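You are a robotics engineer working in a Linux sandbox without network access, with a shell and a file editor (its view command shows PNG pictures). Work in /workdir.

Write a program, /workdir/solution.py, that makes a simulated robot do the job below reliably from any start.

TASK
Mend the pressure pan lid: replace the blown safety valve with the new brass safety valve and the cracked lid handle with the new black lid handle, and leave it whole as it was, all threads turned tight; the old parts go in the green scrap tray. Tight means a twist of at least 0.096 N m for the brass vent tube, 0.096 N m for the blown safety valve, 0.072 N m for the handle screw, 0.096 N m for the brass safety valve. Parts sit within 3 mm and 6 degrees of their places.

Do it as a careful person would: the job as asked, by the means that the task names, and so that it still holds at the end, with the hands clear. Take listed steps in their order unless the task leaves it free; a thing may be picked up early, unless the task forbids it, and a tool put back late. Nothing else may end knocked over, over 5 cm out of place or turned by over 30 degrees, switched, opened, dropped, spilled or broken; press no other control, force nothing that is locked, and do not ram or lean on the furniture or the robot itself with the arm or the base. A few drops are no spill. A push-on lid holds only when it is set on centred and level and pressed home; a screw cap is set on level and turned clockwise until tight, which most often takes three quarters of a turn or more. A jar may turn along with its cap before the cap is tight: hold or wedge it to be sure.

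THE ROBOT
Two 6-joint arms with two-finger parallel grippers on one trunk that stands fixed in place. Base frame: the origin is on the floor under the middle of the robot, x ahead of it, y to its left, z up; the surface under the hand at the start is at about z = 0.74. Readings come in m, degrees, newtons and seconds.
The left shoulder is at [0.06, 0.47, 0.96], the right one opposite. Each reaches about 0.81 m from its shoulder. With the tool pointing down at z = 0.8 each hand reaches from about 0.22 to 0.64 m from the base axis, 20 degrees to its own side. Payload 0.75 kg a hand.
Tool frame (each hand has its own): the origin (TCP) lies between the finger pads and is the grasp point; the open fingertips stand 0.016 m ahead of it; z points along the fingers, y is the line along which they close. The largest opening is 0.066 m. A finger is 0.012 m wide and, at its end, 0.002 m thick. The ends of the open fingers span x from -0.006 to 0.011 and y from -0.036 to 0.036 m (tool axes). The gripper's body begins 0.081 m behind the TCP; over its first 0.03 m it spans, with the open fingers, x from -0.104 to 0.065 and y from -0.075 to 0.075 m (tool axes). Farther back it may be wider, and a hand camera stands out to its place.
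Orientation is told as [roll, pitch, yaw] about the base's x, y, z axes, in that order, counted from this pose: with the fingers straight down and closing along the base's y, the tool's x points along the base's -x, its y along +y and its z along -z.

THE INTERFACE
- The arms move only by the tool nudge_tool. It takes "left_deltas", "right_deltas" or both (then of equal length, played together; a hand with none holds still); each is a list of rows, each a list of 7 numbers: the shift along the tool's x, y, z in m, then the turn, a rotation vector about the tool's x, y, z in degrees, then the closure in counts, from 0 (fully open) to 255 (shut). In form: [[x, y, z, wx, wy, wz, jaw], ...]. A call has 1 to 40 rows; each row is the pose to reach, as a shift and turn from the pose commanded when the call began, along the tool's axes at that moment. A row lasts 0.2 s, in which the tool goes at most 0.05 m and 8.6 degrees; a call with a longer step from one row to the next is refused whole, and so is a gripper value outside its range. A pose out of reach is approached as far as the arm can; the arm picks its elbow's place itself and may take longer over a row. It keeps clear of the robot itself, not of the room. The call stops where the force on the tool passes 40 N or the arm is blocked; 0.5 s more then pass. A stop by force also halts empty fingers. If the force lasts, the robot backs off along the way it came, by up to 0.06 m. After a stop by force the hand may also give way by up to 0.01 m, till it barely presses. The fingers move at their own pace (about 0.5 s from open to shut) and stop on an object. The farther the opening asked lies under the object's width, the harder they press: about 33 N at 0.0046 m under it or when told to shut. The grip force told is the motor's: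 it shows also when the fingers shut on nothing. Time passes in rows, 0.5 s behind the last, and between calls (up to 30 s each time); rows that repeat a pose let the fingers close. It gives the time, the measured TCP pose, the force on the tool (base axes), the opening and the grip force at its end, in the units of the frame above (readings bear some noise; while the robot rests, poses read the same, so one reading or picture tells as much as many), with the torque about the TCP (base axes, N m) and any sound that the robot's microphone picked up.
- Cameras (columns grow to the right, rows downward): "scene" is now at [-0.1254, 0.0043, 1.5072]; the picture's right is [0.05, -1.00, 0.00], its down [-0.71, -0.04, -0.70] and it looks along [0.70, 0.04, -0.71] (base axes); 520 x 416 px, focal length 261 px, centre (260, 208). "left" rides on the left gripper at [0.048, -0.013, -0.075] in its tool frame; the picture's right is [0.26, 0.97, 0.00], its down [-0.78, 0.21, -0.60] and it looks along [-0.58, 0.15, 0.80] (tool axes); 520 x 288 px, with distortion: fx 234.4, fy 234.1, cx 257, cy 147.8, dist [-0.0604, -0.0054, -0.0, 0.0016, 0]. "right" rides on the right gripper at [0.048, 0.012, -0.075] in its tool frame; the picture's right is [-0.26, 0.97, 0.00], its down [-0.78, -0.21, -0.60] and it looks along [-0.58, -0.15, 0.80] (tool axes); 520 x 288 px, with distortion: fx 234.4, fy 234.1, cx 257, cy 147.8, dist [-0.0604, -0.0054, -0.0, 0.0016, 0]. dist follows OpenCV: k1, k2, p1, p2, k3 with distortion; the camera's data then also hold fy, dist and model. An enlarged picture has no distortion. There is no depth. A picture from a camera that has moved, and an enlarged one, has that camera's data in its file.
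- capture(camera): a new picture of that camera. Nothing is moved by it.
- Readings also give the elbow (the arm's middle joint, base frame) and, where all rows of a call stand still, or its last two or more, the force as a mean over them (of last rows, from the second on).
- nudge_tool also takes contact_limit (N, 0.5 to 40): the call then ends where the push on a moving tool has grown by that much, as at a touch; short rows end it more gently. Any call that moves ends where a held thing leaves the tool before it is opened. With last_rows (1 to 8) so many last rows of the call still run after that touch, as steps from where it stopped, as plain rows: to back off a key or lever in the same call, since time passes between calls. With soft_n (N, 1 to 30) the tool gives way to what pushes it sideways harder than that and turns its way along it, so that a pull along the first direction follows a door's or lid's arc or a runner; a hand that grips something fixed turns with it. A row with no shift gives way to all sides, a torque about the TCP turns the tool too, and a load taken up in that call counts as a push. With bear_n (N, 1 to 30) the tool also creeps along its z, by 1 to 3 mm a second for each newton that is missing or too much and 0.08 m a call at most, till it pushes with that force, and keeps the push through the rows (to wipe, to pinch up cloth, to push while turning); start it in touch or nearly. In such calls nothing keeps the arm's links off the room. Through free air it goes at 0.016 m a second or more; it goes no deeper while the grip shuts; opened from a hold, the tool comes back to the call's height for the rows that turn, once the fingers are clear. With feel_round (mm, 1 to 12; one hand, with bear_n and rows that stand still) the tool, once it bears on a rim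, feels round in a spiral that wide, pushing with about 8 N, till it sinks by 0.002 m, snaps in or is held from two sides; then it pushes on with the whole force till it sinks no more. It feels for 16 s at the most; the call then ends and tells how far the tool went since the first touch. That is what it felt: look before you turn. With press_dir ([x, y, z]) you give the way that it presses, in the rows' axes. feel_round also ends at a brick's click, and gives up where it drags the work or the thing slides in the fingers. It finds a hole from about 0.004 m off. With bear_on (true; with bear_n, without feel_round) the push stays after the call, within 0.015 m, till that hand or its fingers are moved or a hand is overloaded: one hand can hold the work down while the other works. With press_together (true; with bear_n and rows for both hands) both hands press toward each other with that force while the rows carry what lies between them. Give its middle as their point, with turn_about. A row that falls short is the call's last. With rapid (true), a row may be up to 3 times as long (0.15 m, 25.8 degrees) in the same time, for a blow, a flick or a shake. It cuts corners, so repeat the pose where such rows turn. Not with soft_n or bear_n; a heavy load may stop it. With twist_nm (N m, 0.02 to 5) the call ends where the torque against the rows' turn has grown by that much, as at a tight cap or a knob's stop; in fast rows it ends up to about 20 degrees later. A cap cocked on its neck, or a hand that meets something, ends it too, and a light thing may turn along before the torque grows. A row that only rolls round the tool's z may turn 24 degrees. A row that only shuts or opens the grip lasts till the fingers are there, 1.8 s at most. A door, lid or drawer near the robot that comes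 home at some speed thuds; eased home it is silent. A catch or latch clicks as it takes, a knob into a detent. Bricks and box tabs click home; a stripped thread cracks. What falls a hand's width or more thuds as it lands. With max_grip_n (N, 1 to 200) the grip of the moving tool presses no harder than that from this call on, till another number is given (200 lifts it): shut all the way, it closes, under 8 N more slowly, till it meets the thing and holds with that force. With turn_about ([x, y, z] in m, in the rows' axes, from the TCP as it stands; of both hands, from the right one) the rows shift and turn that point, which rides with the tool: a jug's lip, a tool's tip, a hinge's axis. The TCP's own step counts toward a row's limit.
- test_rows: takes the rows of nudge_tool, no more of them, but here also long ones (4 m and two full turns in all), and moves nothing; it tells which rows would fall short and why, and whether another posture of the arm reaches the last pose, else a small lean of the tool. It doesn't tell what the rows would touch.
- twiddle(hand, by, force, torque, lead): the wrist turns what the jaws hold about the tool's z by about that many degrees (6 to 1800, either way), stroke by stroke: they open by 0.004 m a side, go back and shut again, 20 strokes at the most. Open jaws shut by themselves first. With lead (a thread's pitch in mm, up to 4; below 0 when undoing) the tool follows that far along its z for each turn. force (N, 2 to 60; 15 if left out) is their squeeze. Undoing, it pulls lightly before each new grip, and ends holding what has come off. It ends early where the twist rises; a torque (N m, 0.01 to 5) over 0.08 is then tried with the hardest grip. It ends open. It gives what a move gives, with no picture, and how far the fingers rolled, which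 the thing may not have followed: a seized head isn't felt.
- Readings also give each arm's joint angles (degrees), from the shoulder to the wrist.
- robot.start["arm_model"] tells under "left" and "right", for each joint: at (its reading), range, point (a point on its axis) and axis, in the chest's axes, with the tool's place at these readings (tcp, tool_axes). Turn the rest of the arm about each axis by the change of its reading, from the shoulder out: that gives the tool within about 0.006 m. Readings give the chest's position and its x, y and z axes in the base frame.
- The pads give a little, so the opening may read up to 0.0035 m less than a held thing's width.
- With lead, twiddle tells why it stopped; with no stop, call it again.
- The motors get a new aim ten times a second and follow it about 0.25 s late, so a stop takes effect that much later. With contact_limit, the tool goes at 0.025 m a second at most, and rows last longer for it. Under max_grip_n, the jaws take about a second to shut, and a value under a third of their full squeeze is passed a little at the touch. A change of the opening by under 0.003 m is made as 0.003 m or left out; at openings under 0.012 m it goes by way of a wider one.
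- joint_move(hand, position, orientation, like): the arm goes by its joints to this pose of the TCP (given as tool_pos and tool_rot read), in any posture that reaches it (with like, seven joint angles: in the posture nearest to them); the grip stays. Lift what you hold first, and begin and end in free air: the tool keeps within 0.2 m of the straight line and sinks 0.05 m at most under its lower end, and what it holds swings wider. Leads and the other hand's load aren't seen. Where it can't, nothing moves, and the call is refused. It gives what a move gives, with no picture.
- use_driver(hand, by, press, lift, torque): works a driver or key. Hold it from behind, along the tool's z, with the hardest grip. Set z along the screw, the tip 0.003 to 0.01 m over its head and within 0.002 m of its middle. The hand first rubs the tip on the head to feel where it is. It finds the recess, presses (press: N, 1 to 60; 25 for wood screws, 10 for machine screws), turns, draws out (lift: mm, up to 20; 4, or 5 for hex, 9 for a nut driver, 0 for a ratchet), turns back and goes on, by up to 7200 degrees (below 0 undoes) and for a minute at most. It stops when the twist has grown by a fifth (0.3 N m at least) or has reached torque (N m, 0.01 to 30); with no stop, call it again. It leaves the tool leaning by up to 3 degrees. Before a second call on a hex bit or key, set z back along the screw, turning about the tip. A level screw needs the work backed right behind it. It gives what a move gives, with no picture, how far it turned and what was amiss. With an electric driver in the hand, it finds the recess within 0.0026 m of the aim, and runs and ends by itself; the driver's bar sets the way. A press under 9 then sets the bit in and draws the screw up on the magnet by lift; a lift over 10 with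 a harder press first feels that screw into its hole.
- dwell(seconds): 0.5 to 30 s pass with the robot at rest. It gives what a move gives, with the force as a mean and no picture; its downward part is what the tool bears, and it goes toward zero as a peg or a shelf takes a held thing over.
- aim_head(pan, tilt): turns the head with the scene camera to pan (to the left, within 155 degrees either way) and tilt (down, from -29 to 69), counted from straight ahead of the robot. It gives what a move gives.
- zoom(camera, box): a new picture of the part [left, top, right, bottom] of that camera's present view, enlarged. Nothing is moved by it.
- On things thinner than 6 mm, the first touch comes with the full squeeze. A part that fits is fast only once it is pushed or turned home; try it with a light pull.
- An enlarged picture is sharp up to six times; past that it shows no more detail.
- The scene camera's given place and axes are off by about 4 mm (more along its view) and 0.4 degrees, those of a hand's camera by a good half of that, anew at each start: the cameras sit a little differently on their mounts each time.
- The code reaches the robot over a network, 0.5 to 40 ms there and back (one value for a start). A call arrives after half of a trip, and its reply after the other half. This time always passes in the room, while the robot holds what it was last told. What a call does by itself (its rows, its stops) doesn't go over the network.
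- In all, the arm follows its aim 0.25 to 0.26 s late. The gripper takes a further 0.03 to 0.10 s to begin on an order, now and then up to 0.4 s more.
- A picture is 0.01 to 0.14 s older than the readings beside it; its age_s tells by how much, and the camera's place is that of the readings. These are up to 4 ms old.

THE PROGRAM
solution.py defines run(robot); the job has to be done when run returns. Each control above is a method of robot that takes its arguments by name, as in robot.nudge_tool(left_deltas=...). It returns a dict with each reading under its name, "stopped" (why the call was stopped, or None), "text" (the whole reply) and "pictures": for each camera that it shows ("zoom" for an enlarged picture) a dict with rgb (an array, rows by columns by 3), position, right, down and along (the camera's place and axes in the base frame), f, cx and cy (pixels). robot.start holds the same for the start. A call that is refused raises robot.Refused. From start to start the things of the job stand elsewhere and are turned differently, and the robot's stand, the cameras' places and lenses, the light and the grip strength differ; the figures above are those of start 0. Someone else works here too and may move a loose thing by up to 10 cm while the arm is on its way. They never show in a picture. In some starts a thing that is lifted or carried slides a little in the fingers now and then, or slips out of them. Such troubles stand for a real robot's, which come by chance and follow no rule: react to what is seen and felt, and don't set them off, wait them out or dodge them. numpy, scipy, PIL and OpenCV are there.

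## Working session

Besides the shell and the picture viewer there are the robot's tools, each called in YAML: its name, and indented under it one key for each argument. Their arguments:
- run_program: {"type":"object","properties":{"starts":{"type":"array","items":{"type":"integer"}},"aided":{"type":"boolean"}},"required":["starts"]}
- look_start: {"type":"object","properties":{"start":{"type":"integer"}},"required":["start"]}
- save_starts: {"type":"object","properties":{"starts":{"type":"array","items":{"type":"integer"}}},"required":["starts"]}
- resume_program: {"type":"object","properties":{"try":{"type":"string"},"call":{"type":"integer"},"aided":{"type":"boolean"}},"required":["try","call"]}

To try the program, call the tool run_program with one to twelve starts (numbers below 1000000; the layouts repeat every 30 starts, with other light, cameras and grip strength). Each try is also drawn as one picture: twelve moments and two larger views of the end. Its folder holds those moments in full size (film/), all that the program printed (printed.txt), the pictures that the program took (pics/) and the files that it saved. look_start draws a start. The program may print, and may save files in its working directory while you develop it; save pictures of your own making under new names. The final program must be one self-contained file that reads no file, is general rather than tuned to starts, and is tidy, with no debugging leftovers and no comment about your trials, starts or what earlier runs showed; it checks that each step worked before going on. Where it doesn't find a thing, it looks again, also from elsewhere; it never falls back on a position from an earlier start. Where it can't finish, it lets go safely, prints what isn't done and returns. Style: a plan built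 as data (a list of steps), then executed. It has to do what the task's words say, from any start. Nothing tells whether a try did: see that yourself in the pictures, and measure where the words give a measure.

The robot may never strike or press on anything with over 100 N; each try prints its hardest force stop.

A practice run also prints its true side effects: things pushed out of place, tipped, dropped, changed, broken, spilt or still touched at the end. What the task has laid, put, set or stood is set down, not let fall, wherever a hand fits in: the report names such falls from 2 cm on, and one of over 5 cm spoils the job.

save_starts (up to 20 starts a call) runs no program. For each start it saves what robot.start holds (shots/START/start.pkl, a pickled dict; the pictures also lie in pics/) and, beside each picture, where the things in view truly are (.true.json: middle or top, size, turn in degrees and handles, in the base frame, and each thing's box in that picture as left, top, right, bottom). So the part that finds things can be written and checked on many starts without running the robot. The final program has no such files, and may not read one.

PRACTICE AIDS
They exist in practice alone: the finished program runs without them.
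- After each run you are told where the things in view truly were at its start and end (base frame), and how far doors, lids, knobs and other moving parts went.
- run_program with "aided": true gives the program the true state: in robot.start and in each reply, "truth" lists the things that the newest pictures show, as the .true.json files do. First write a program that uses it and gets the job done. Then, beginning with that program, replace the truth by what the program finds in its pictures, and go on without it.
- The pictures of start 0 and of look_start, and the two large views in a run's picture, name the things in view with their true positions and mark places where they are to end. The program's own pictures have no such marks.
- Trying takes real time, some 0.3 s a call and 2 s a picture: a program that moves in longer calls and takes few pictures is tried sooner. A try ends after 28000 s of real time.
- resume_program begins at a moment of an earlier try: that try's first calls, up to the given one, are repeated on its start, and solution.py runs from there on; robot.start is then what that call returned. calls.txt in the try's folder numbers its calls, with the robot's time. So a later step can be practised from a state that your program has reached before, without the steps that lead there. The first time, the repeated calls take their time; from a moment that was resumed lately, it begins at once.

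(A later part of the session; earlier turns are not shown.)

```bash
cd /workdir && cat src/65_find.py; cat exp/dev.py exp/watch.py exp/opt.py exp/inject.py | head -220
```

```text
# ---------------------------------------------------------------- finding things

Trial = namedtuple("Trial", "score place tilt")
NOTHING = Trial(0.0, None, None)
HEAD_POSES = ((10, 52), (32, 47), (-18, 56))
FLAT_ON_TABLE = doubts((10 * MM, 10 * MM, 5 * MM), (0.3, 0.3, 4))


def likeness(view, thing, place, others=()):
    """How much what a picture shows at a place is like a part: by its colour, and by those of its edges
    that aren't edges of the other things."""
    outline, body = Outline(view, thing.kind.model, place, others), carry(place, thing.kind.body)
    shown = view.inside(view.project(body), 1) & ~hidden(view.eye, body, [other[:2] for other in others], 0.0)
    if len(outline.points) < 8 or not shown.any():
        return 0.0
    colour = tinted(view.read(view.smooth, view.project(body[None, shown])), thing.tint).mean()
    (pixels, along, _), weights = outline.in_picture(place), outline.weights.copy()
    for model, where, margin in others[1:]:
        theirs, tangents, _ = Outline(view, model, where, others[:1], spacing=2.0, most=2000).in_picture(where)
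        near = np.linalg.norm(pixels[:, None] - theirs, axis=2) < 1.5 + 1.2 * margin * view.scale(body[0])
        weights[(near & (np.abs(along @ tangents.T) > 0.9)).any(1)] = 0.0
    ways = np.eye(4)[np.round(np.arctan2(along[:, 1], along[:, 0]) * 4 / np.pi).astype(int) % 4]
    whole = outline.weights @ ways + 1e-9
    edges = np.average((outline.evidence(place) * weights) @ ways / np.maximum(weights @ ways, 0.7 * whole),
                       weights=np.minimum(whole, 0.12 * whole.sum()))
    return edges * min(colour / 0.45, 1.0) * min(shown.mean() / 0.42, 1.0)


class Finder(Bench):
    """Finds the trays and the lid with the head camera, and loose parts with any camera."""

    def overview(self, pan, tilt):
        for arm in self.arms:
            self.park(arm)
        self.link.call("aim_head", pan=pan, tilt=tilt)
        return View(self.link.picture("scene"))

    def locate(self, base):
        """Find a tray or the lid: roughly in the whole picture, then in enlarged ones."""
        about, fits = np.array([0.0, 0.0, 0.02]), []
        base.lost = True
        for head in HEAD_POSES:
            wide, model = self.overview(*head), self.whole(base)[1]
            top, guesses = wide.from_above(np.array([0.48, 0.12, TABLE]) + about, 0.75, 3 * MM), []
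            for y in (-0.22, 0.12, 0.46):
                trials = [flat(0.48, y, TABLE, yaw) for yaw in range(0, 180 if base is self.scrap else 360, 5)]
                guesses += seek(top, model, trials, 0.2, about, grain=6 * MM, keep=2, level=True)
            others = [other for other in self.known() if other in self.bases]
            for _, place in sorted(guesses, key=lambda guess: -guess[0]):
                if all(gap(place, other.place)[0] > 0.1 for other in others):
                    view = View(self.link.enlarged("scene", wide, carry(place, base.kind.middle), 0.36))
                    fits.append(find([view], model, place, FLAT_ON_TABLE, about, []))
                    if fits[-1].score > 0.65:
                        break
            best = max(fits, key=score_of, default=Fit(None))
            if best.score > (FAIR if head == HEAD_POSES[-1] else GOOD):
                base.seat, base.lost, base.viewer = flat(*best.place[:2, 3], TABLE, yaw_of(best.place)), False, None
                return
        raise Trouble(f"the {base.name} is nowhere to be seen")

    def map_table(self):
        """Find the table's near and left edge: the first long straight ones beyond the things. Behind them and
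        to their right, only a little more room is counted on."""
        view = self.overview(*HEAD_POSES[0])
        corners = np.vstack([carry(base.place, base.kind.points) for base in self.bases]) * (1, 1, 0) + TABLE * UP
        low, high = corners.min(0), corners.max(0)
        edges = [(1, 0, -high[0] - 0.03), (0, -1, low[1] - 0.1)]
        for bearing, corner, span in ((180, low, low[1] - high[1]),
                                      (90, (low[0], high[1], TABLE), low[0] - high[0] - 0.25)):
            normals = np.array([turn((0, 0, bearing + angle))[:, 0] for angle in np.arange(-5, 5.1, 0.5)])
            starts = corner + np.arange(-0.03, 0.25, 0.003)[:, None] * turn((0, 0, bearing))[:, 0]
            lines = (np.cross(UP, normals)[:, None] * np.linspace(0, span, 50)[:, None]).reshape(-1, 3)
            colour = view.read(view.smooth, view.project(starts[:, None] + lines))
            tone = tone_of(colour).reshape(len(starts), len(normals), -1, 3)
            contrast = np.quantile(np.abs(tone[2:] - tone[:-2]).mean(3), 0.15, axis=2)
            first = np.append(np.flatnonzero(contrast.max(1) > 0.08), 12)[0]
            step, angle = np.unravel_index(contrast[:first + 4].argmax(), contrast.shape)
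            edges.append((*normals[angle, :2], -normals[angle] @ starts[step + 1]))
        self.edges = np.array(edges)

    def coloured(self, view, thing):
        """Where a picture shows a part's colour on the table, but for the other things of that colour."""
        mask = tinted(view.smooth, thing.tint)
        ground = view.at_height(np.argwhere(mask)[:, ::-1], TABLE)
        others = [(other.kind.model, other.place) for other in self.known(thing) if other.tint is thing.tint]
        mask[mask.copy()] = (self.brink(ground) > -0.01) & ~hidden(view.eye, ground, others, 2 * MM)
        return mask

    def guesses(self, view, thing, postures, middle, half):
        """Where round a point of the table a picture shows something like a part, as scores and points."""
        kind = thing.kind
        grain = np.clip(kind.size / 24, MM, 5 * MM)
        top = view.from_above(middle + 0.01 * UP, half + kind.size, grain / 1.02)
        trials = [pose(middle + 2 * MM * UP) @ place for place in kind.turned(postures)]
        guesses, mask = [], self.coloured(top, thing)
        for score, place in seek(top, kind.model, trials, half, kind.middle, grain=grain, keep=12, level=True,
                                 apart=min(kind.size / 2, 0.04), patch=(kind.body, mask)):
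            point = self.landing(view.eye, carry(place, kind.middle))
            place = pose(point - carry(place, kind.middle)) @ place
            seen = fit([view], kind.model, place, doubts(3 * MM, 12), kind.middle, start=2 * grain)
            guesses.append((score + (seen.score + likeness(view, thing, seen.place)) / 2, point))
        return guesses

    def landing(self, eye, point):
        """Where on a line of sight a thing lies that would have its middle at `point` on the bare table."""
        ray, height = (eye - point) / (eye - point)[2], point[2] - TABLE - 2 * MM
        feet = point - height * UP + ray * np.arange(0, 0.055, 0.002)[:, None]
        inside = np.min([solid.depth(feet) for solid in self.solids()], axis=0) < 0
        return feet[np.append(inside, False).argmin()] + height * UP

    def scans(self, thing, last):
        """Batches of guesses from the head camera and the hand cameras: first round a place, then everywhere."""
        kind = thing.kind
        half, postures = (0.1, [kind.rests, kind.leans]) if kind.thread else (0.1 + kind.size / 4, [kind.rests])
        grid = [last * (1, 1, 0) + (2 * half * x, 2 * half * y, TABLE) for x, y in product(range(-2, 3), range(-5, 6))]
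        grid = sorted((p for p in grid if self.brink(p[None])[0] > -0.8 * half), key=lambda p: np.linalg.norm(p - last))
        near = [p for p in grid if np.linalg.norm(p - last) < 3.1 * half]
        for head, tiles, swept in zip(HEAD_POSES, (near, grid), (near, grid[len(near):])):
            wide = self.overview(*head)
            views = [View(self.link.enlarged("scene", wide, tile, 2.2 * half + kind.size)) for tile in tiles]
            for some in postures:
                yield [guess for view, tile in zip(views, tiles)
                       for guess in self.guesses(view, thing, some, tile, half)]
            for tile in swept:
                arm = self.nearest_arm(tile)
                tool = self.vantage(arm, tile - 0.06 * unit((tile - arm.chain.points[0]) * (1, 1, 0)), 0.2)
                if arm.strain(tool) < np.inf:
                    self.travel(arm, tool, 0.066)
                    yield self.guesses(arm.views(tile, 2.4 * half)[0], thing, sum(postures, []), tile, half)

    def candidates(self, thing):
        """Points to look at closely for a part: the best guesses of each scan, and ever farther round where it was."""
        last, pitch = self.tray.focus if thing.seat is None else thing.focus, 0.04 + thing.kind.size / 6
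        steps = sorted(product(range(-3, 4), repeat=2), key=np.linalg.norm) if thing.seat is not None else []
        tiles = [(last[0] + pitch * x, last[1] + pitch * y, TABLE + 2 * MM + thing.kind.size / 6) for x, y in steps]
        tiles, pool, tried = [self.landing(tile + UP, np.array(tile)) for tile in tiles], [], []
        pull = 2 if steps else 0.6

        def fresh(point):
            return (self.brink(point[None])[0] > -0.01 and not self.twin_at(thing, point)
                    and all(np.linalg.norm(point - other) > 0.015 for other in tried))

        for count, guesses in enumerate(self.scans(thing, last)):
            pool = sorted(pool + guesses, key=lambda guess: pull * np.linalg.norm(guess[1] - last) - guess[0])
            likely = (point for score, point in pool if score > max(1.02 - 0.1 * count, 0.75))
            for point in chain(islice(filter(fresh, likely), 2), filter(fresh, tiles[9 * count:9 * count + 9])):
                tried.append(point)
                yield point

    def identify(self, thing, point):
        """Look from two sides whether a part lies near a point, and how. Resting is likelier than leaning."""
        arm, kind = self.nearest_arm(point), thing.kind
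        grain, trials = np.clip(kind.size / 40, 0.5 * MM, 3 * MM), None
        if arm.learnt_at is None:
            self.visit(arm, min(self.bases, key=lambda base: arm.distance(base.focus)))
        for side in (0, 70):
            height = 0.06 + kind.size / 3
            tool = min((self.vantage(arm, point, height, turned) for turned in (side, -side)), key=arm.strain)
            if arm.strain(tool) == np.inf:
                return NOTHING
            self.travel(arm, tool, 0.06)
            if self.under(point):
                self.sight(arm, arm.views(point, 0.2), self.under(point), point)
            views, others = arm.views(point, kind.size + (0.025 if trials else 0.055)), self.hiders(arm, point, thing)
            solids = self.solids(thing, self.things["screwdriver"])

            def trial(method, place, tilt, slack):
                doubt = doubts(slack, (tilt, tilt, 8), place[:3, :3].T)
                seen = method(views, kind.model, place, doubt, kind.middle, others)
                return Trial(seen.score, seen.place, tilt)

            def weighed(one):
                floats = abs(clearance(solids, carry(one.place, kind.points), 0.03))
                misses = sum(np.linalg.norm(carry(one.place, kind.middle) - miss) < 0.012 for miss in thing.misses)
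                score = np.sqrt(one.score * likeness(views[0], thing, one.place, others)) + 0.05 * (one.tilt < 5)
                return one._replace(score=score - max(floats - 6 * MM, 0.0) / 0.04 - 0.1 * misses)

            if trials:
                pairs = [(old, weighed(trial(find, old.place, old.tilt, 3 * MM))) for old in trials if old.score > FAIR]
                trials = [new._replace(score=0.4 * old.score + 0.6 * new.score) for old, new in pairs]
            else:
                trials, patch = [], (kind.body, self.coloured(views[0], thing))
                for postures, tilt in ((kind.rests, 2.5), (kind.leans, 9.0)):
                    fits = []
                    for posture in postures:
                        fan = [pose(point - carry(place, kind.middle)) @ place for place in kind.turned([posture])]
                        peaks = seek(views[0], kind.model, fan, 0.024 + kind.size / 10, kind.middle, others, grain,
                                     level=True, patch=patch)
                        fits += [trial(fit, place, tilt, 6 * MM) for _, place in peaks]
                    trials += sorted((weighed(one) for one in fits if one.score > FAIR), key=score_of)[-3:]
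            best = max(trials, key=score_of, default=NOTHING)
            if best.score < 0.5 or self.twin_at(thing, carry(best.place, kind.middle)):
                return NOTHING
            point = carry(best.place, kind.middle)
        return best

    def under(self, point):
        """The tray or lid that a point lies over, or None."""
        for base in self.known():
            local = carry(inv(base.place), point)
            if base in self.bases and base.kind.model[0].depth(np.array([[*local[:2], 5 * MM]]))[0] < 0:
                return base
        return None

    def twin_at(self, thing, point):
        """Whether another part of the same kind is known to lie at a point."""
        return any(other.kind is thing.kind and np.linalg.norm(carry(other.place, thing.kind.middle) - point) < 0.01
                   for other in self.known(thing))

    def is_at(self, thing, holder, seat):
        """Go and see whether a part is at a seat."""
        thing.holder, thing.seat, thing.lost = holder, seat, False
        arm = self.nearest_arm(thing.focus)
        try:
            views = self.visit(arm, thing)
        except Lost:
            if thing.lost:
                return False
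            thing.lost = True
            raise
        others = self.hiders(arm, thing.focus, thing)
        misses = sum(np.linalg.norm(carry(thing.place, thing.kind.middle) - miss) < 0.012 for miss in thing.misses)
        thing.lost = max(likeness(view, thing, thing.place, others) for view in views) < 0.45 + 0.1 * misses
        return not thing.lost

    def search(self, thing):
        """Find a part: first at the seats where it was or was to go, then anywhere. The longer it takes,
        the poorer a likeness will do."""
        last = thing.holder, thing.seat
        near = [hint for hint in thing.hints if gap(Spot(hint[0], []).place(hint[1]), thing.place)[0] < 0.05]
        for holder, seat in near:
            if self.is_at(thing, holder, seat):
                return
        (thing.holder, thing.seat), thing.lost, thing.hints, best = last, True, [], NOTHING
        for count, point in enumerate(self.candidates(thing)):
            best = max(best, self.identify(thing, point), key=score_of)
            if best.score > max(0.71 - 0.004 * count, 0.56):
                thing.put(self.under(carry(best.place, thing.kind.middle)), best.place)
                thing.lost, thing.seen, thing.viewer = False, True, None
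                return
        raise Trouble(f"the {thing.name} is nowhere to be seen")

# ======== dev only
import pickle,time as _time,traceback,base64,builtins
np.set_printoptions(precision=1,suppress=True,linewidth=200)
CALLS=[]; PICS={}; LOOKS=[]; STATES={}; TRUTH={}; BASE=[0]; JOB=[None]; T0=_time.time(); LOG=open('log.txt','w')
def N(): return BASE[0]+len(CALLS)
def P(*a): builtins.print('#%d'%N(),*a,file=LOG); LOG.flush()
def print(*a): builtins.print(*a); P('>>>',*a)
def tw(a,b,about=(0,0,0)): return twist_of(inv(a)@b,np.array(about,float))*[1e3,1e3,1e3,1,1,1]
def note(truth):
    for t in truth or []:
        if 'centre' in t and not(t['name']=='pressure pan lid' and t['centre'][2]>0.84):
            TRUTH.setdefault(t['name'],{})
    for name in {t['name'] for t in truth or [] if 'centre' in t}:
        TRUTH[name]=(N(),[t for t in truth if t['name']==name and 'centre' in t])
TRUE_NAME={'lid':'pressure pan lid','repair tray':'repair tray','scrap tray':'green scrap tray','cracked handle':'cracked lid handle','guard':'steel hand guard','inner screw':'handle screw','outer screw':'handle screw','blown valve':'blown safety valve','new valve':'brass safety valve','new handle':'black lid handle','screwdriver':'cross screwdriver'}
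def true_of(thing):
    n,ts=TRUTH.get(TRUE_NAME[thing.name]) or (0,[])
    if not ts or N()-n>4: return ''
    pts=carry(thing.place,np.vstack([p.points for p in thing.kind.model])); mid=(pts.min(0)+pts.max(0))/2
    t=min(ts,key=lambda t:np.linalg.norm(np.array(t['centre'])-mid))
    return 'TRUE %s y%d t%d'%(' '.join('%d'%round(x*1e3) for x in t['centre']),t['yaw'],t['tilt'])
_call=Link.call
def _spy(s,control,**k):
    try: r=_call(s,control,**k)
    except s.robot.Refused as e: P('REFUSED',control,e); raise
    CALLS.append(dict(control=control,args=k,reply={a:v for a,v in r.items() if a not in('pictures','text')}))
    note(r.get('truth'))
    if r.get('stopped'): P('STOPPED',r['stopped'])
    extra=[l for l in r.get('text','').split('\n') if any(w in l for w in('sound','heard','microph'))]
    if extra: P('SOUND',extra)
    for c,p in r.get('pictures',{}).items():
        if control in('capture','zoom'):
            p['id']=N(); PICS[N()]=dict(p,rgb=cv2.imencode('.jpg',np.asarray(p['rgb']),[cv2.IMWRITE_JPEG_QUALITY,96,cv2.IMWRITE_JPEG_SAMPLING_FACTOR,cv2.IMWRITE_JPEG_SAMPLING_FACTOR_444])[1].tobytes(),cam=k['camera'])
    return r
Link.call=_spy
_vi=View.__init__
def _v(s,picture,camera=None): _vi(s,picture,camera); s.id=picture.get('id')
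View.__init__=_v
def ref(x): return None if x is None else getattr(x,'side',None) or x.name
ARMF=('offsets','doubt','learnt_at','mount','jaw','aim','touching','calibrated','shunned')
def state(job):
    return pickle.dumps(dict(call=N(),now={k:v for k,v in job.link.now.items() if k not in('pictures','text','truth','arm_model')},
        arms=[{n:getattr(a,n) for n in ARMF} for a in job.arms],
        things={n:{k:(ref(v) if k in('holder','viewer') else [(ref(h),x) for h,x in v] if k=='hints' else v) for k,v in t.__dict__.items() if k not in('kind','post')} for n,t in job.things.items()},
        job={k:v for k,v in job.__dict__.items() if isinstance(v,(np.ndarray,float,int,str,tuple)) and k not in('arms','bases')}))
def restore(job,blob,now=False):
    S=pickle.loads(blob); by=lambda n: None if n is None else job.things.get(n) or getattr(job,n)
    if now: job.link.now=S['now']
    for a,d in zip(job.arms,S['arms']): a.__dict__.update(d); a.read()
    for n,d in S['things'].items(): job.things[n].__dict__.update({k:(by(v) if k in('holder','viewer') else [(by(h),x) for h,x in v] if k=='hints' else v) for k,v in d.items()})
    job.__dict__.update(S['job']); return S
def begin_of(robot):
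    st={k:v for k,v in robot.start.items() if k not in('pictures','text')}
    st['pictures']={c:dict(p,rgb=np.zeros_like(np.asarray(p['rgb']))[...,:1].astype(bool).astype(np.uint8)) for c,p in robot.start['pictures'].items()}
    for p in st['pictures'].values(): p['shape']=p.pop('rgb').shape[:2]
    return st
def with_pictures(st):
    return dict(st,pictures={c:dict(p,rgb=np.zeros((*p['shape'],3),np.uint8)) for c,p in st['pictures'].items()})
BEGIN={}
def dump():
    pickle.dump(dict(calls=CALLS,base=BASE[0],looks=LOOKS,states=STATES,begin=BEGIN),open('calls.pkl','wb')); pickle.dump(PICS,open('pics.pkl','wb'))
LAST=[None]
_fa=find_any
def find_any(*a):
    out=_fa(*a); LAST[0]=(out[0].score,out[0].count,out[1]); return out
_sight=Bench.sight
def _s(s,arm,views,base,point,without=None):
    LOOKS.append(dict(n=N(),f='sight',state=state(s),arm=arm.side,views=[(v.id,v.camera) for v in views],thing=base.name,point=point,without=ref(without)))
    old=inv(arm.place)@base.place; about=carry(inv(base.place),point); t=_time.time()
    ok=_sight(s,arm,views,base,point,without); LOOKS[-1].update(after=state(s),score=LAST[0][0])
    P('  sight',arm.side[0],base.name,'%.2f n%d w%d'%LAST[0],tw(old,inv(arm.place)@base.place,about),'offs',arm.offsets,'at %d %d y%.1f'%(*(base.place[:2,3]*1e3).round(),yaw_of(base.place)),true_of(base),'%.1fs'%(_time.time()-t)); return ok
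Bench.sight=_s
_refit=Bench.refit
def _r(s,arm,views,thing,slacks):
    LOOKS.append(dict(n=N(),f='refit',state=state(s),arm=arm.side,views=[(v.id,v.camera) for v in views],thing=thing.name,slacks=slacks))
    old=thing.place; ok=_refit(s,arm,views,thing,slacks); LOOKS[-1].update(after=state(s),score=LAST[0][0])
    fr=arm.place if thing.holder is arm else thing.holder.place if thing.holder else np.eye(4)
    P('  refit',arm.side[0],thing.name,'%.2f n%d w%d'%LAST[0],'moved',twist_of(inv(fr)@thing.place@inv(old)@fr,carry(inv(fr)@old,thing.kind.focus))*[1e3,1e3,1e3,1,1,1],'on',ref(thing.holder),thing.seat[:3,3]*1e3,'y%d t%d'%(yaw_of(thing.seat),angle_between(thing.place[:3,2],UP)),true_of(thing)); return ok
Bench.refit=_r
def logged(cls,name,fmt):
    f=getattr(cls,name)
    def g(s,*a,**k):
        n=N(); out=f(s,*a,**k); P(*fmt(s,out,N()-n,*a,**k)); return out
    setattr(cls,name,g)
logged(Arm,'settle',lambda s,o,n,goal,point=TIP,**k:('    settle',n,s.miss(goal,point)*[1e3,1e3,1e3,1,1,1]))
logged(Arm,'line_up',lambda s,o,n,goal,point=TIP,**k:('    line_up',n,s.miss(goal,point)*[1e3,1e3,1e3,1,1,1]))
logged(Arm,'plumb',lambda s,o,n,level,point=TIP:('    plumb off %.1f'%((s.height(point)-level)*1e3),'F',s.force))
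logged(Arm,'sink',lambda s,o,n,level,point=TIP,*a,**k:('    sink',n,'left %.1f'%(o*1e3),'xyz',carry(s.place,point)*1e3,'F',s.force))
logged(Arm,'grip',lambda s,o,n,opening:('    grip',s.side[0],opening,'%.1f'%(o*1e3),s.link.now[s.side+'_grip_force']))
logged(Arm,'bear',lambda s,o,n,newtons=0:('    bear',newtons,'xyz',carry(s.place,TIP)*1e3,'F',s.force))
logged(Arm,'roll',lambda s,o,n,degrees,pace=23.5,**k:('    roll %.1f'%degrees,k,'q %.1f'%s.joints[5],'T %.3f'%s.torque,'op %.1f'%(s.opening*1e3)))
logged(Arm,'strokes',lambda s,o,n,starts,end:('    strokes',len(starts),'%.0f'%starts[0],end,'xyz',carry(s.place,TIP)*1e3,'F',s.force,'op %.1f T %.2f'%(s.opening*1e3,s.torque),'real',round(_time.time()-T0)))
logged(Arm,'calibrate',lambda s,o,n:('calibrated',s.side,s.mount[:3,3]*1e3))
logged(Bench,'travel',lambda s,o,n,arm,goal,opening=None:('   travel',arm.side[0],n,'to',carry(goal,TIP)*1e3,'miss',arm.miss(goal,TIP)*[1e3,1e3,1e3,1,1,1]))
logged(Job,'wrench',lambda s,o,n,part,sign,needed:('  WRENCHED',part.name,sign,'calls',n,'wound %d'%part.wound,true_of(part)))
_tb=sameness
def sameness(a,b):
    o=_tb(a,b); P('  sameness %.2f'%o); return o
logged(Job,'trim',lambda s,o,n,arm,thing:('  trimmed',n,tw(s.lid.place,thing.place,thing.kind.foot)))
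logged(Job,'set_down',lambda s,o,n,arm,thing:('  SET DOWN',thing.name,n,ref(thing.holder),thing.lost))
logged(Job,'straighten',lambda s,o,n,arm,thing:('  STRAIGHTENED',thing.name,n,'%.1f'%(s.misfit(thing)*1e3)))
logged(Job,'mount',lambda s,o,n,thing:('  mounted',thing.name,n,'%.1f'%(s.misfit(thing)*1e3)))
Arm.torque=property(lambda s:float(-s.reading("torque")@s.told[:3,2]))
FINDS=[]; _find=find
def find(*a,**k):
    o=_find(*a,**k); FINDS.append(o); del FINDS[:-4]; return o
logged(Job,'lid_follows',lambda s,o,n,arm,start:('  follows',o,'up',(carry(arm.place,TIP)-start)*1e3,['%.2f %s'%(f.score,((carry(f.place@inv(s.lid.place),start)-start)*1e3).round()) for f in FINDS[-2:]],true_of(s.lid),'F',arm.force))
logged(Job,'askew',lambda s,o,n,plate:('  askew',plate.name,o,tw(np.eye(4),plate.seat,plate.kind.middle),true_of(plate),true_of(s.lid)))
logged(Job,'engage',lambda s,o,n,part,sign:('  engage',n,'rise %.1f wound %d'%(part.rise*1e3,part.wound),'tip',carry(inv(s.lid.place)@s.left.place,TIP)*1e3-part.seat[:3,3]*[1e3,1e3,0]))
FITS=[]; _fit=fit
def fit(*a,**k):
    o=_fit(*a,**k); FITS.append(o.score); return o
def lean(T): return round(angle_between(T[:3,2],-UP))
_seize=Hands.seize
def _sz(s,arm,thing,c):
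    T=thing.place@c.grip.tool; P(' TAKE',arm.side,thing.name,'cost %.1f'%c.cost,'lean',lean(T),'open',round(c.opening*1e3),'tip',carry(c.grip.tool,TIP)*1e3,'q',arm.posture(T).round()); _seize(s,arm,thing,c)
Hands.seize=_sz
_put=Hands.put
def _pt(s,arm,thing,spot,c):
    T=spot.place(c.seat)@inv(thing.seat); P(' PUT',arm.side,thing.name,ref(spot.holder),c.seat[:3,3]*1e3,round(yaw_of(c.seat)),'cost %.1f'%c.cost,'lean',lean(T),'open',round(c.opening*1e3),'q',arm.posture(T).round()); _put(s,arm,thing,spot,c)
Hands.put=_pt
class Halt(BaseException): pass
STOP_AT=[None]; MAX_SETBACKS=[99]; DEADLINE=[1e9]
def guarded(f):
    def g(job):
        try: f(job)
        except (Trouble,job.link.robot.Refused): dump(); raise
        except Exception as e: STATES['t%d'%N()]=state(job); P('BUG',traceback.format_exc()); raise Trouble('BUG '+repr(e))
    return g
Job.recover=guarded(Job.recover)
def traced(i,step):
    def skill(job,*a):
        if i==STOP_AT[0] or _time.time()-T0>DEADLINE[0]: raise Halt()
        STATES.setdefault(i,state(job)); P('STEP',i,step.text,'t',job.link.now['t'],'real',round(_time.time()-T0))
        try: step.skill(job,*a)
        except Trouble:
            STATES['t%d'%N()]=state(job); MAX_SETBACKS[0]-=1; dump()
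            if MAX_SETBACKS[0]<0: P(traceback.format_exc(limit=-3)); raise Halt()
            raise
        except (Halt,job.link.robot.Refused): raise
        except Exception as e:
            STATES['t%d'%N()]=state(job); MAX_SETBACKS[0]-=2; P('BUG',traceback.format_exc()); raise Trouble('BUG '+repr(e))
    return step._replace(skill=skill)
SAVED=None; FIRST=[0]
def run(robot):
    if SAVED: 
        robot.start.update({k:v for k,v in with_pictures(SAVED['begin']).items() if k in('arm_model','chest position','chest axes','pictures')})
    BEGIN.update(SAVED['begin'] if SAVED else begin_of(robot)); note(robot.start.get('truth'))
    job=JOB[0]=Job(robot)
    if SAVED: BASE[0]=restore(job,SAVED['state'])['call']
    try:
        extra(job)
        left=execute(job,[traced(i,s) for i,s in enumerate(PLAN)][FIRST[0]:])
        leave(job)
        print('left:',[s.text for s in left][:1],'real',round(_time.time()-T0))
    except Halt: print('halted; real',round(_time.time()-T0))
    except Exception: P(traceback.format_exc()); print('CRASH',traceback.format_exc()[-200:])
    finally: STATES['end']=state(job); dump()
def extra(job): pass

# ---- finder logging and drop tests
_locate=Finder.locate
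def _lc(s,b):
    FITS.clear(); _locate(s,b); P('located',b.name,b.seat[:3,3]*1e3,'y%.1f'%yaw_of(b.seat),np.round(np.array(FITS)*100),true_of(b))
Finder.locate=_lc
logged(Finder,'map_table',lambda s,o,n:('edges',(s.edges*1e3).round().tolist()))
logged(Finder,'guesses',lambda s,o,n,view,thing,postures,middle,half:('  guesses',view.id,middle[:2]*1e3,' '.join('%.2f@%d,%d'%(a,*(p[:2]*1e3)) for a,p in sorted(o,key=lambda g:-g[0])[:3])))
_ident=Finder.identify
def _id(s,t,point):
    LOOKS.append(dict(n=N(),f='identify',state=state(s),thing=t.name,point=point)); FITS.clear(); ok=_ident(s,t,point)
    P(' identify',t.name,point*1e3,'%.2f'%ok.score,*((carry(ok.place,t.kind.middle)*1e3,'t%d'%angle_between(ok.place[:3,2],UP)) if ok.score else ()),'TRUE',[(np.round(np.array(v['centre'])*1e3).tolist(),v['tilt']) for v in TRUTH.get(TRUE_NAME[t.name],(0,[]))[1]]); return ok
Finder.identify=_id
_search=Finder.search
def _se(s,t):
    P('SEARCH',t.name,[ (np.round(np.array(v['centre'])*1e3).tolist(),v['tilt']) for v in TRUTH.get(TRUE_NAME[t.name],(0,[]))[1]]); _search(s,t); P('FOUND',t.name,ref(t.holder),carry(t.place,t.kind.middle)*1e3,'t%d'%angle_between(t.place[:3,2],UP))
Finder.search=_se
logged(Fitting,'learn',lambda s,o,n:('  learnt',s.error*1e3,'height %.1f'%(s.height*1e3)))
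logged(Fitting,'sink',lambda s,o,n,height,spare=0.0:('  sunk to %.1f'%(s.height*1e3),'aside',(carry(s.arm.place,s.foot)-s.point(0))[:2]*1e3,'holes',(s.holes()[:,:2]*1e3).round(1).tolist()))
logged(Hands,'plug',lambda s,o,n,way:('  PLUGGED',way.thing.name,n,'%.1f'%(way.height*1e3)))
logged(Finder,'is_at',lambda s,o,n,thing,holder,seat:('  is_at',thing.name,ref(holder),o))
logged(Arm,'meets_body',lambda s,o,n,joints:('    meets_body',o))
STOP_AT[0]=None; MAX_SETBACKS[0]=10; DEADLINE[0]=8800

# ---- fault injection
def extra(job):
    x,y=(int(round(v*1e4)) for v in job.link.robot.start['left_tool_pos'][:2])
    name=['outer screw','blown valve','inner screw'][x%3]; force=[[],['guard'],['guard','new handle']][y%3]
    P('INJECT',name,force); print('inject',name,force)
    done=[]; undo=Job.undo
    def short(s,part,goal=None):
        if part.name==name and goal is None and not done:
            done.append(1); undo(s,part,150); part.wound=-999.0; P('INJECTED: left caught')
        else: undo(s,part,goal)
    Job.undo=short
    for i,st in enumerate(PLAN):
        if st.skill is undo: PLAN[i]=st._replace(skill=short)
    askew=Job.askew
    Job.askew=lambda s,plate: askew(s,plate) or (plate.name in force and plate.tries==0)
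```

```bash
cd /workdir && for d in runs/039_*; do echo "== $d"; grep 'follows' $d/log.txt | sed -e 's/TRUE.*F/F/' | cut -c1-170; done
```

```text
== runs/039_start100
#326   follows False up [-3.8  3.3  0.5] ['0.70 [-5.  3.  0.]', '0.73 [-5.  3.  1.]'] F [ 3.2 -3.4 -9. ]
#329   follows True up [-4.3  5.6 10. ] ['0.38 [-3. -2.  1.]', '0.69 [-5.  5. 10.]'] F [  9.9 -11.7  -9.3]
#414   follows False up [ 0.6  0.4 11.9] ['0.82 [ 0. -0.  1.]', '0.67 [0. 4. 5.]'] F [ 6.  -8.8 -3.5]
#417   follows False up [-0.6  1.1 22.5] ['0.80 [1. 0. 1.]', '0.38 [ 3.  3. 22.]'] F [ 5.6 -7.  -3.4]
#512   follows False up [-1.8  2.9  6. ] ['0.73 [-1.  2.  0.]', '0.63 [-1.  1.  4.]'] F [ 1.2 -1.1 -5.3]
#515   follows False up [-1.5  1.8 22.8] ['0.68 [-1.  0.  0.]', '0.39 [-1. -1. 21.]'] F [ 2.3 -2.3 -4.7]
#713   follows False up [-1.8 -3.4  3.4] ['0.68 [-1. -1.  0.]', '0.55 [-3. -2.  2.]'] F [ 1.   0.7 -5.6]
#716   follows False up [-2.1 -1.7 19.7] ['0.61 [-1. -1.  0.]', '0.12 [-2. -1. 21.]'] F [ 8.9 16.6 -4.1]
== runs/039_start107
#323   follows False up [-3.7  2.5  0.2] ['0.68 [-4.  2. -0.]', '0.74 [-4.  2. -0.]'] F [  8.3 -12.6  -8. ]
#326   follows True up [-3.1  4.9 10.5] ['0.39 [-1. -0. -0.]', '0.60 [-4.  4. 11.]'] F [  8.3 -11.6  -8.9]
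#405   follows False up [-0.7  1.2  7.7] ['0.82 [ 0. -0.  0.]', '0.66 [ 0. -1.  4.]'] F [ 3.8 -4.4 -5. ]
#408   follows False up [-0.1 -0.2 24.3] ['0.59 [-0. -0.  0.]', '0.27 [ 2. -4. 22.]'] F [ 6.1 -7.9 -2.5]
#502   follows False up [-1.5  1.2  8.2] ['0.71 [-1.  0. -0.]', '0.55 [-1.  0.  6.]'] F [ 2.6 -5.2 -5.4]
#505   follows False up [ 0.   1.6 23. ] ['0.79 [-2.  1.  0.]', '0.41 [-3. -2. 21.]'] F [ 4.7 -5.6 -3.6]
#691   follows False up [-1.3 -0.6  8.3] ['0.59 [-1.  1.  0.]', '0.49 [-3.  0.  3.]'] F [ 4.4  8.5 -5. ]
#694   follows False up [-1.7 -3.  18. ] ['0.56 [-1.  2.  0.]', '0.13 [ 1. -3. 22.]'] F [ 2.3  6.  -5.8]
== runs/039_start65
#322   follows False up [-0.3 -0.   9.9] ['0.67 [-0.  0.  0.]', '0.66 [-1.  1.  3.]'] F [ 5.5 -5.5 -3.9]
#325   follows False up [-1.2  2.  23.6] ['0.73 [-0.  0.  0.]', '0.39 [-2.  4. 23.]'] F [ 3.3 -3.3 -5. ]
#407   follows False up [ 0.1 -0.3 11.2] ['0.76 [-0. -0.  0.]', '0.57 [ 1. -1.  8.]'] F [ 5.8 -6.6 -4.1]
#410   follows False up [-0.8  0.4 23.3] ['0.76 [ 0. -0.  0.]', '0.41 [ 1.  1. 20.]'] F [ 4.4 -5.2 -3.8]
#595   follows True up [-3.5  3.5  2.9] ['0.41 [-3.  2. -0.]', '0.67 [-3.  4.  3.]'] F [  9.   -7.4 -10.2]
#650   follows False up [ 1.  -0.1  9.7] ['0.77 [ 1. -0.  0.]', '0.52 [1. 2. 6.]'] F [ 6.  -4.9 -4.6]
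#653   follows False up [-1.7  2.4 22.1] ['0.86 [ 1. -0.  0.]', '0.34 [ 0.  9. 17.]'] F [ 2.8 -2.4 -5.6]
== runs/039_start66
#345   follows False up [-3.8  3.9  0.3] ['0.84 [-5.  4.  0.]', '0.83 [-5.  4.  0.]'] F [  9.  -12.2  -7.3]
#348   follows True up [-2.4  5.1 10.3] ['0.51 [-3. -2.  2.]', '0.83 [-3.  5. 10.]'] F [ 6.6 -7.8 -9.9]
#422   follows False up [ 0.2  0.6 10.3] ['0.85 [-1.  0. -0.]', '0.69 [1. 4. 5.]'] F [ 4.3 -6.8 -4.5]
#425   follows False up [-1.   1.2 23.4] ['0.89 [-1.  0. -0.]', '0.38 [ 2.  4. 23.]'] F [ 7.4 -8.6 -2.7]
#516   follows False up [ 0.7 -0.7 12.1] ['0.81 [ 1. -1.  0.]', '0.51 [ 1. -2. 11.]'] F [ 5.3 -7.4 -4.4]
#519   follows False up [-1.6  1.4 21.7] ['0.83 [ 1. -1.  0.]', '0.40 [ 2.  0. 19.]'] F [ 0.8 -0.2 -4.9]
#711   follows False up [-0.6 -0.5  9.5] ['0.76 [ 0. -0.  0.]', '0.40 [1. 3. 8.]'] F [ 6.8 14.8 -3.7]
#714   follows False up [-1.3 -2.2 20.1] ['0.73 [ 0. -0.  0.]', '0.24 [ 1.  1. 21.]'] F [ 4.5  8.2 -4.3]
== runs/039_start74
#353   follows False up [-4.2  2.2  0.9] ['0.70 [-5.  2.  1.]', '0.71 [-5.  2.  1.]'] F [ 9.1 -7.6 -8.8]
#356   follows True up [-5.   4.5 11.2] ['0.39 [-3. -4.  1.]', '0.62 [-6.  4. 13.]'] F [  6.6  -5.2 -10.1]
#427   follows False up [-1.8  0.8  9.5] ['0.62 [-2.  0.  1.]', '0.49 [-3. -1.  8.]'] F [ 6.9 -5.7 -3.6]
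#430   follows False up [-0.3  1.  24.1] ['0.63 [-2.  0.  1.]', '0.25 [ 2. -1. 23.]'] F [ 3.4 -2.6 -4.2]
#514   follows False up [-0.4 -0.2 10.6] ['0.81 [-1.  0.  0.]', '0.55 [-1. -2.  9.]'] F [ 4.  -4.8 -5.3]
#517   follows False up [-1.9  1.6 21.8] ['0.79 [-1.  0.  0.]', '0.43 [-1. -3. 22.]'] F [ 3.4 -2.3 -4.8]
#716   follows False up [-2.1  1.1  9.5] ['0.65 [-2.  1.  0.]', '0.30 [-3.  5.  6.]'] F [ 2.  -2.1 -5.1]
#719   follows False up [-0.5  0.8 23.6] ['0.65 [-2.  1.  0.]', '0.14 [-2.  6. 20.]'] F [ 5.6 -3.7 -4.4]
#1064   follows False up [ 0.  -0.6 11.4] ['0.68 [ 0.  1. -1.]', '0.19 [-1. -2. 10.]'] F [ 6.9 -6.5 -5.2]
#1067   follows False up [-2.9  2.3 18.8] ['0.66 [-2.  3. -1.]', '0.17 [-4.  4. 16.]'] F [ 9.4 -8.2 -8.9]
== runs/039_start75
#355   follows False up [-0.6  0.3  9.4] ['0.84 [ 0. -0.  0.]', '0.78 [0. 1. 2.]'] F [ 8.1 -6.2 -4.1]
#358   follows False up [-1.   0.7 22.5] ['0.78 [-1.  1.  0.]', '0.29 [-1.  4. 22.]'] F [ 2.3 -2.3 -5.2]
#414   follows False up [-2.9  2.3  0.4] ['0.72 [-1.  0.  0.]', '0.72 [-1.  0.  0.]'] F [ 8.9 -7.4 -8.4]
#417   follows False up [-4.3  6.3 11.1] ['0.56 [-1.  3.  1.]', '0.53 [-1.  7.  9.]'] F [ 6.  -4.6 -9.7]
== runs/039_start76
#310   follows False up [-1.3  0.9  8.6] ['0.84 [-1.  1.  0.]', '0.76 [-1.  1.  1.]'] F [ 2.8 -1.6 -4.7]
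#313   follows False up [-0.2  0.4 24.5] ['0.74 [-2.  1. -1.]', '0.36 [-2.  4. 24.]'] F [ 5.7 -6.  -3.5]
#389   follows False up [-1.1  0.7  8.2] ['0.76 [ 0. -0.  0.]', '0.52 [-0. -2.  7.]'] F [ 4.  -3.9 -4.7]
#392   follows False up [-1.3  1.1 21.8] ['0.71 [-0.  0. -0.]', '0.40 [ 1.  2. 24.]'] F [ 4.3 -3.5 -4.5]
#574   follows False up [-3.8  3.7  0.9] ['0.65 [-3.  4.  1.]', '0.66 [-3.  4.  1.]'] F [  6.7  -6.3 -10.5]
#577   follows True up [-5.5  4.6 10.9] ['0.36 [-0.  3. -1.]', '0.66 [-5.  4. 11.]'] F [  5.7  -5.2 -11.1]
#642   follows False up [ 0.1 -0.1 10.9] ['0.83 [-2.  2. -0.]', '0.35 [-0.  3.  6.]'] F [ 6.8 -5.8 -4.3]
#645   follows False up [-0.5  0.4 24. ] ['0.85 [-2.  2. -0.]', '0.15 [ 1.  7. 19.]'] F [ 6.2 -6.9 -3.3]
== runs/039_start79
#375   follows False up [-0.4  0.7  8.6] ['0.72 [-0.  0. -0.]', '0.62 [-1.  1.  2.]'] F [ 5.8 -7.1 -3.8]
#378   follows False up [-0.4  0.6 23.6] ['0.52 [-2. -0.  0.]', '0.36 [-3.  3. 23.]'] F [ 5.4 -6.1 -3.8]
#467   follows False up [ 0.2 -0.3  9.7] ['0.79 [ 0. -0.  0.]', '0.55 [ 1. -2.  8.]'] F [ 3.1 -4.3 -4.4]
#470   follows False up [-0.6  1.  24.7] ['0.81 [ 1. -0.  0.]', '0.39 [ 1.  2. 23.]'] F [ 6.2 -8.  -3.2]
#647   follows False up [-1.6 -3.3  0.1] ['0.68 [-1. -3. -0.]', '0.68 [-1. -3. -0.]'] F [ 1.   1.7 -7.7]
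#650   follows True up [-3.9 -7.4  0.7] ['0.29 [-3.  0. -0.]', '0.68 [-4. -7.  1.]'] F [  7.   12.9 -11.5]
#721   follows False up [-0.7 -1.1  7.2] ['0.65 [-1.  0.  0.]', '0.55 [-2. -0.  3.]'] F [ 4.   8.  -4.6]
#724   follows False up [-0.6 -1.4 22.4] ['0.61 [-1.  1.  0.]', '0.13 [ 3.  1. 25.]'] F [ 7.9 14.  -3.6]
== runs/039_start90
#342   follows False up [-1.9  1.5  7.8] ['0.60 [-3.  1.  1.]', '0.50 [-2.  0.  5.]'] F [ 4.8 -5.5 -3.1]
#345   follows False up [ 0.6 -0.4 27.1] ['0.62 [-3.  0.  1.]', '0.22 [ 2.  1. 27.]'] F [ 6.6 -6.9 -3. ]
#392   follows True up [-2.6  3.6  2.2] ['0.65 [-2.  3.  1.]', '0.73 [-2.  3.  2.]'] F [ 8.9 -9.9 -7.4]
#475   follows False up [-0.   0.8 11. ] ['0.63 [-0.  2.  0.]', '0.53 [ 0. -1.  7.]'] F [ 7.5 -8.7 -3.8]
#478   follows False up [-1.1  0.6 23.1] ['0.63 [-1.  2.  0.]', '0.39 [ 0. -3. 20.]'] F [ 1.6 -2.  -3.7]
#667   follows False up [ 0.5 -1.7  7.7] ['0.61 [ 0. -1.  0.]', '0.17 [ 1. -2. 10.]'] F [ 3.7  7.4 -6.3]
#670   follows False up [-1.6 -1.8 18.9] ['0.58 [ 0. -1.  0.]', '0.14 [-1. -3. 20.]'] F [ 2.8  8.  -4.6]
== runs/039_start93
#352   follows False up [-2.3  3.3 -0. ] ['0.76 [-2.  3.  0.]', '0.76 [-2.  3.  0.]'] F [  5.6  -6.8 -11.5]
#355   follows True up [-4.8  7.6  8.5] ['0.42 [-0.  2.  1.]', '0.80 [-4.  8.  9.]'] F [  2.6  -3.8 -10.1]
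#431   follows False up [-0.4  1.4  8.1] ['0.73 [1. 1. 0.]', '0.59 [2. 0. 5.]'] F [ 2.9 -3.  -4.7]
#434   follows False up [-0.   0.4 24.2] ['0.75 [1. 1. 0.]', '0.36 [ 5. -2. 22.]'] F [ 4.4 -5.  -4.5]
#529   follows False up [ 0.   0.  10.4] ['0.55 [2. 1. 0.]', '0.46 [-0.  2.  5.]'] F [ 5.3 -5.9 -4.5]
#532   follows False up [-1.2  3.4 20.8] ['0.57 [ 3.  1. -0.]', '0.32 [-2.  9. 18.]'] F [ 1.5 -3.3 -3.3]
#755   follows False up [-1.6 -3.   1.9] ['0.73 [-2. -3.  0.]', '0.72 [-2. -3.  0.]'] F [ 4.3  7.  -6. ]
#758   follows False up [-0.9 -2.2 18.6] ['0.71 [-1. -3. -0.]', '0.40 [-0.  3. 15.]'] F [ 9.4 15.4 -4.6]
#1230   follows False up [-0.8  0.2 10.1] ['0.79 [ 0. -0.  0.]', '0.67 [ 3. -1.  8.]'] F [ 2.5 -3.1 -3.5]
#1233   follows False up [ 0.8 -0.2 26. ] ['0.73 [ 0. -0. -0.]', '0.45 [-1.  0. 23.]'] F [ 5.4 -7.  -4.8]
== runs/039_start94
#292   follows False up [-3.   2.4  0.8] ['0.74 [-3.  2.  0.]', '0.77 [-5.  3.  1.]'] F [  8.4 -13.2  -8.2]
#295   follows True up [-3.   4.9 12.2] ['0.47 [-3. -4.  2.]', '0.75 [-3.  5. 13.]'] F [  8.3 -11.5  -9. ]
#361   follows False up [ 0.7 -0.9 11.6] ['0.75 [ 1. -1.  0.]', '0.58 [ 1. -2.  8.]'] F [ 6.8 -9.9 -4.3]
#364   follows False up [-2.3  2.9 21.5] ['0.75 [ 0. -1.  0.]', '0.36 [-2. -1. 19.]'] F [ 2.  -3.7 -4.2]
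#467   follows False up [ 0.2  0.2 11.8] ['0.83 [ 0.  2. -0.]', '0.52 [-0. -1. 11.]'] F [ 6.1 -8.7 -2.2]
#470   follows False up [-1.3  0.7 24.1] ['0.81 [0. 1. 0.]', '0.39 [-1. -0. 19.]'] F [ 3.7 -4.6 -3.8]
#667   follows False up [-0.2 -1.3  6.8] ['0.68 [-0.  0. -0.]', '0.44 [-0.  2.  6.]'] F [ 4.2 10.5 -5.5]
#670   follows False up [-1.7 -4.  17.8] ['0.69 [-0. -0. -0.]', '0.24 [-1. -2. 17.]'] F [ 1.2  2.4 -5.1]
#1264   follows False up [-0.5  0.5 10.9] ['0.73 [ 1.  1. -1.]', '0.49 [-0. -1.  7.]'] F [ 5.8 -6.6 -3.9]
#1267   follows False up [-0.9  1.2 23.4] ['0.70 [ 1. -0. -1.]', '0.39 [ 0.  2. 22.]'] F [ 4.3 -5.7 -3.5]
== runs/039_start97
#344   follows False up [-0.8  0.9  8.4] ['0.82 [-0.  0.  0.]', '0.72 [-0.  1.  2.]'] F [ 3.3 -5.1 -5.2]
#347   follows False up [-0.7  1.6 22.6] ['0.64 [-2.  2. -1.]', '0.34 [-1.  5. 23.]'] F [ 2.2 -3.6 -4.4]
#403   follows True up [-2.   3.6  3.8] ['0.65 [-2.  3.  0.]', '0.74 [-2.  2.  4.]'] F [ 5.3 -8.  -9. ]
#473   follows False up [-0.6  0.6  8.7] ['0.70 [ 1. -1. -0.]', '0.45 [-1. -3.  7.]'] F [ 2.5 -3.9 -3.8]
#476   follows False up [-0.3  0.4 26.4] ['0.71 [ 1. -1.  0.]', '0.32 [ 1. -0. 25.]'] F [  5.5 -10.5  -2.9]
#702   follows False up [-1.6 -2.8  4.4] ['0.79 [-2. -1.  0.]', '0.79 [-2. -1.  1.]'] F [ 2.2  3.9 -5.5]
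#705   follows False up [-1.2 -1.2 22.1] ['0.83 [-2. -0. -0.]', '0.38 [ 7.  2. 18.]'] F [ 4.6  7.8 -4.4]
```

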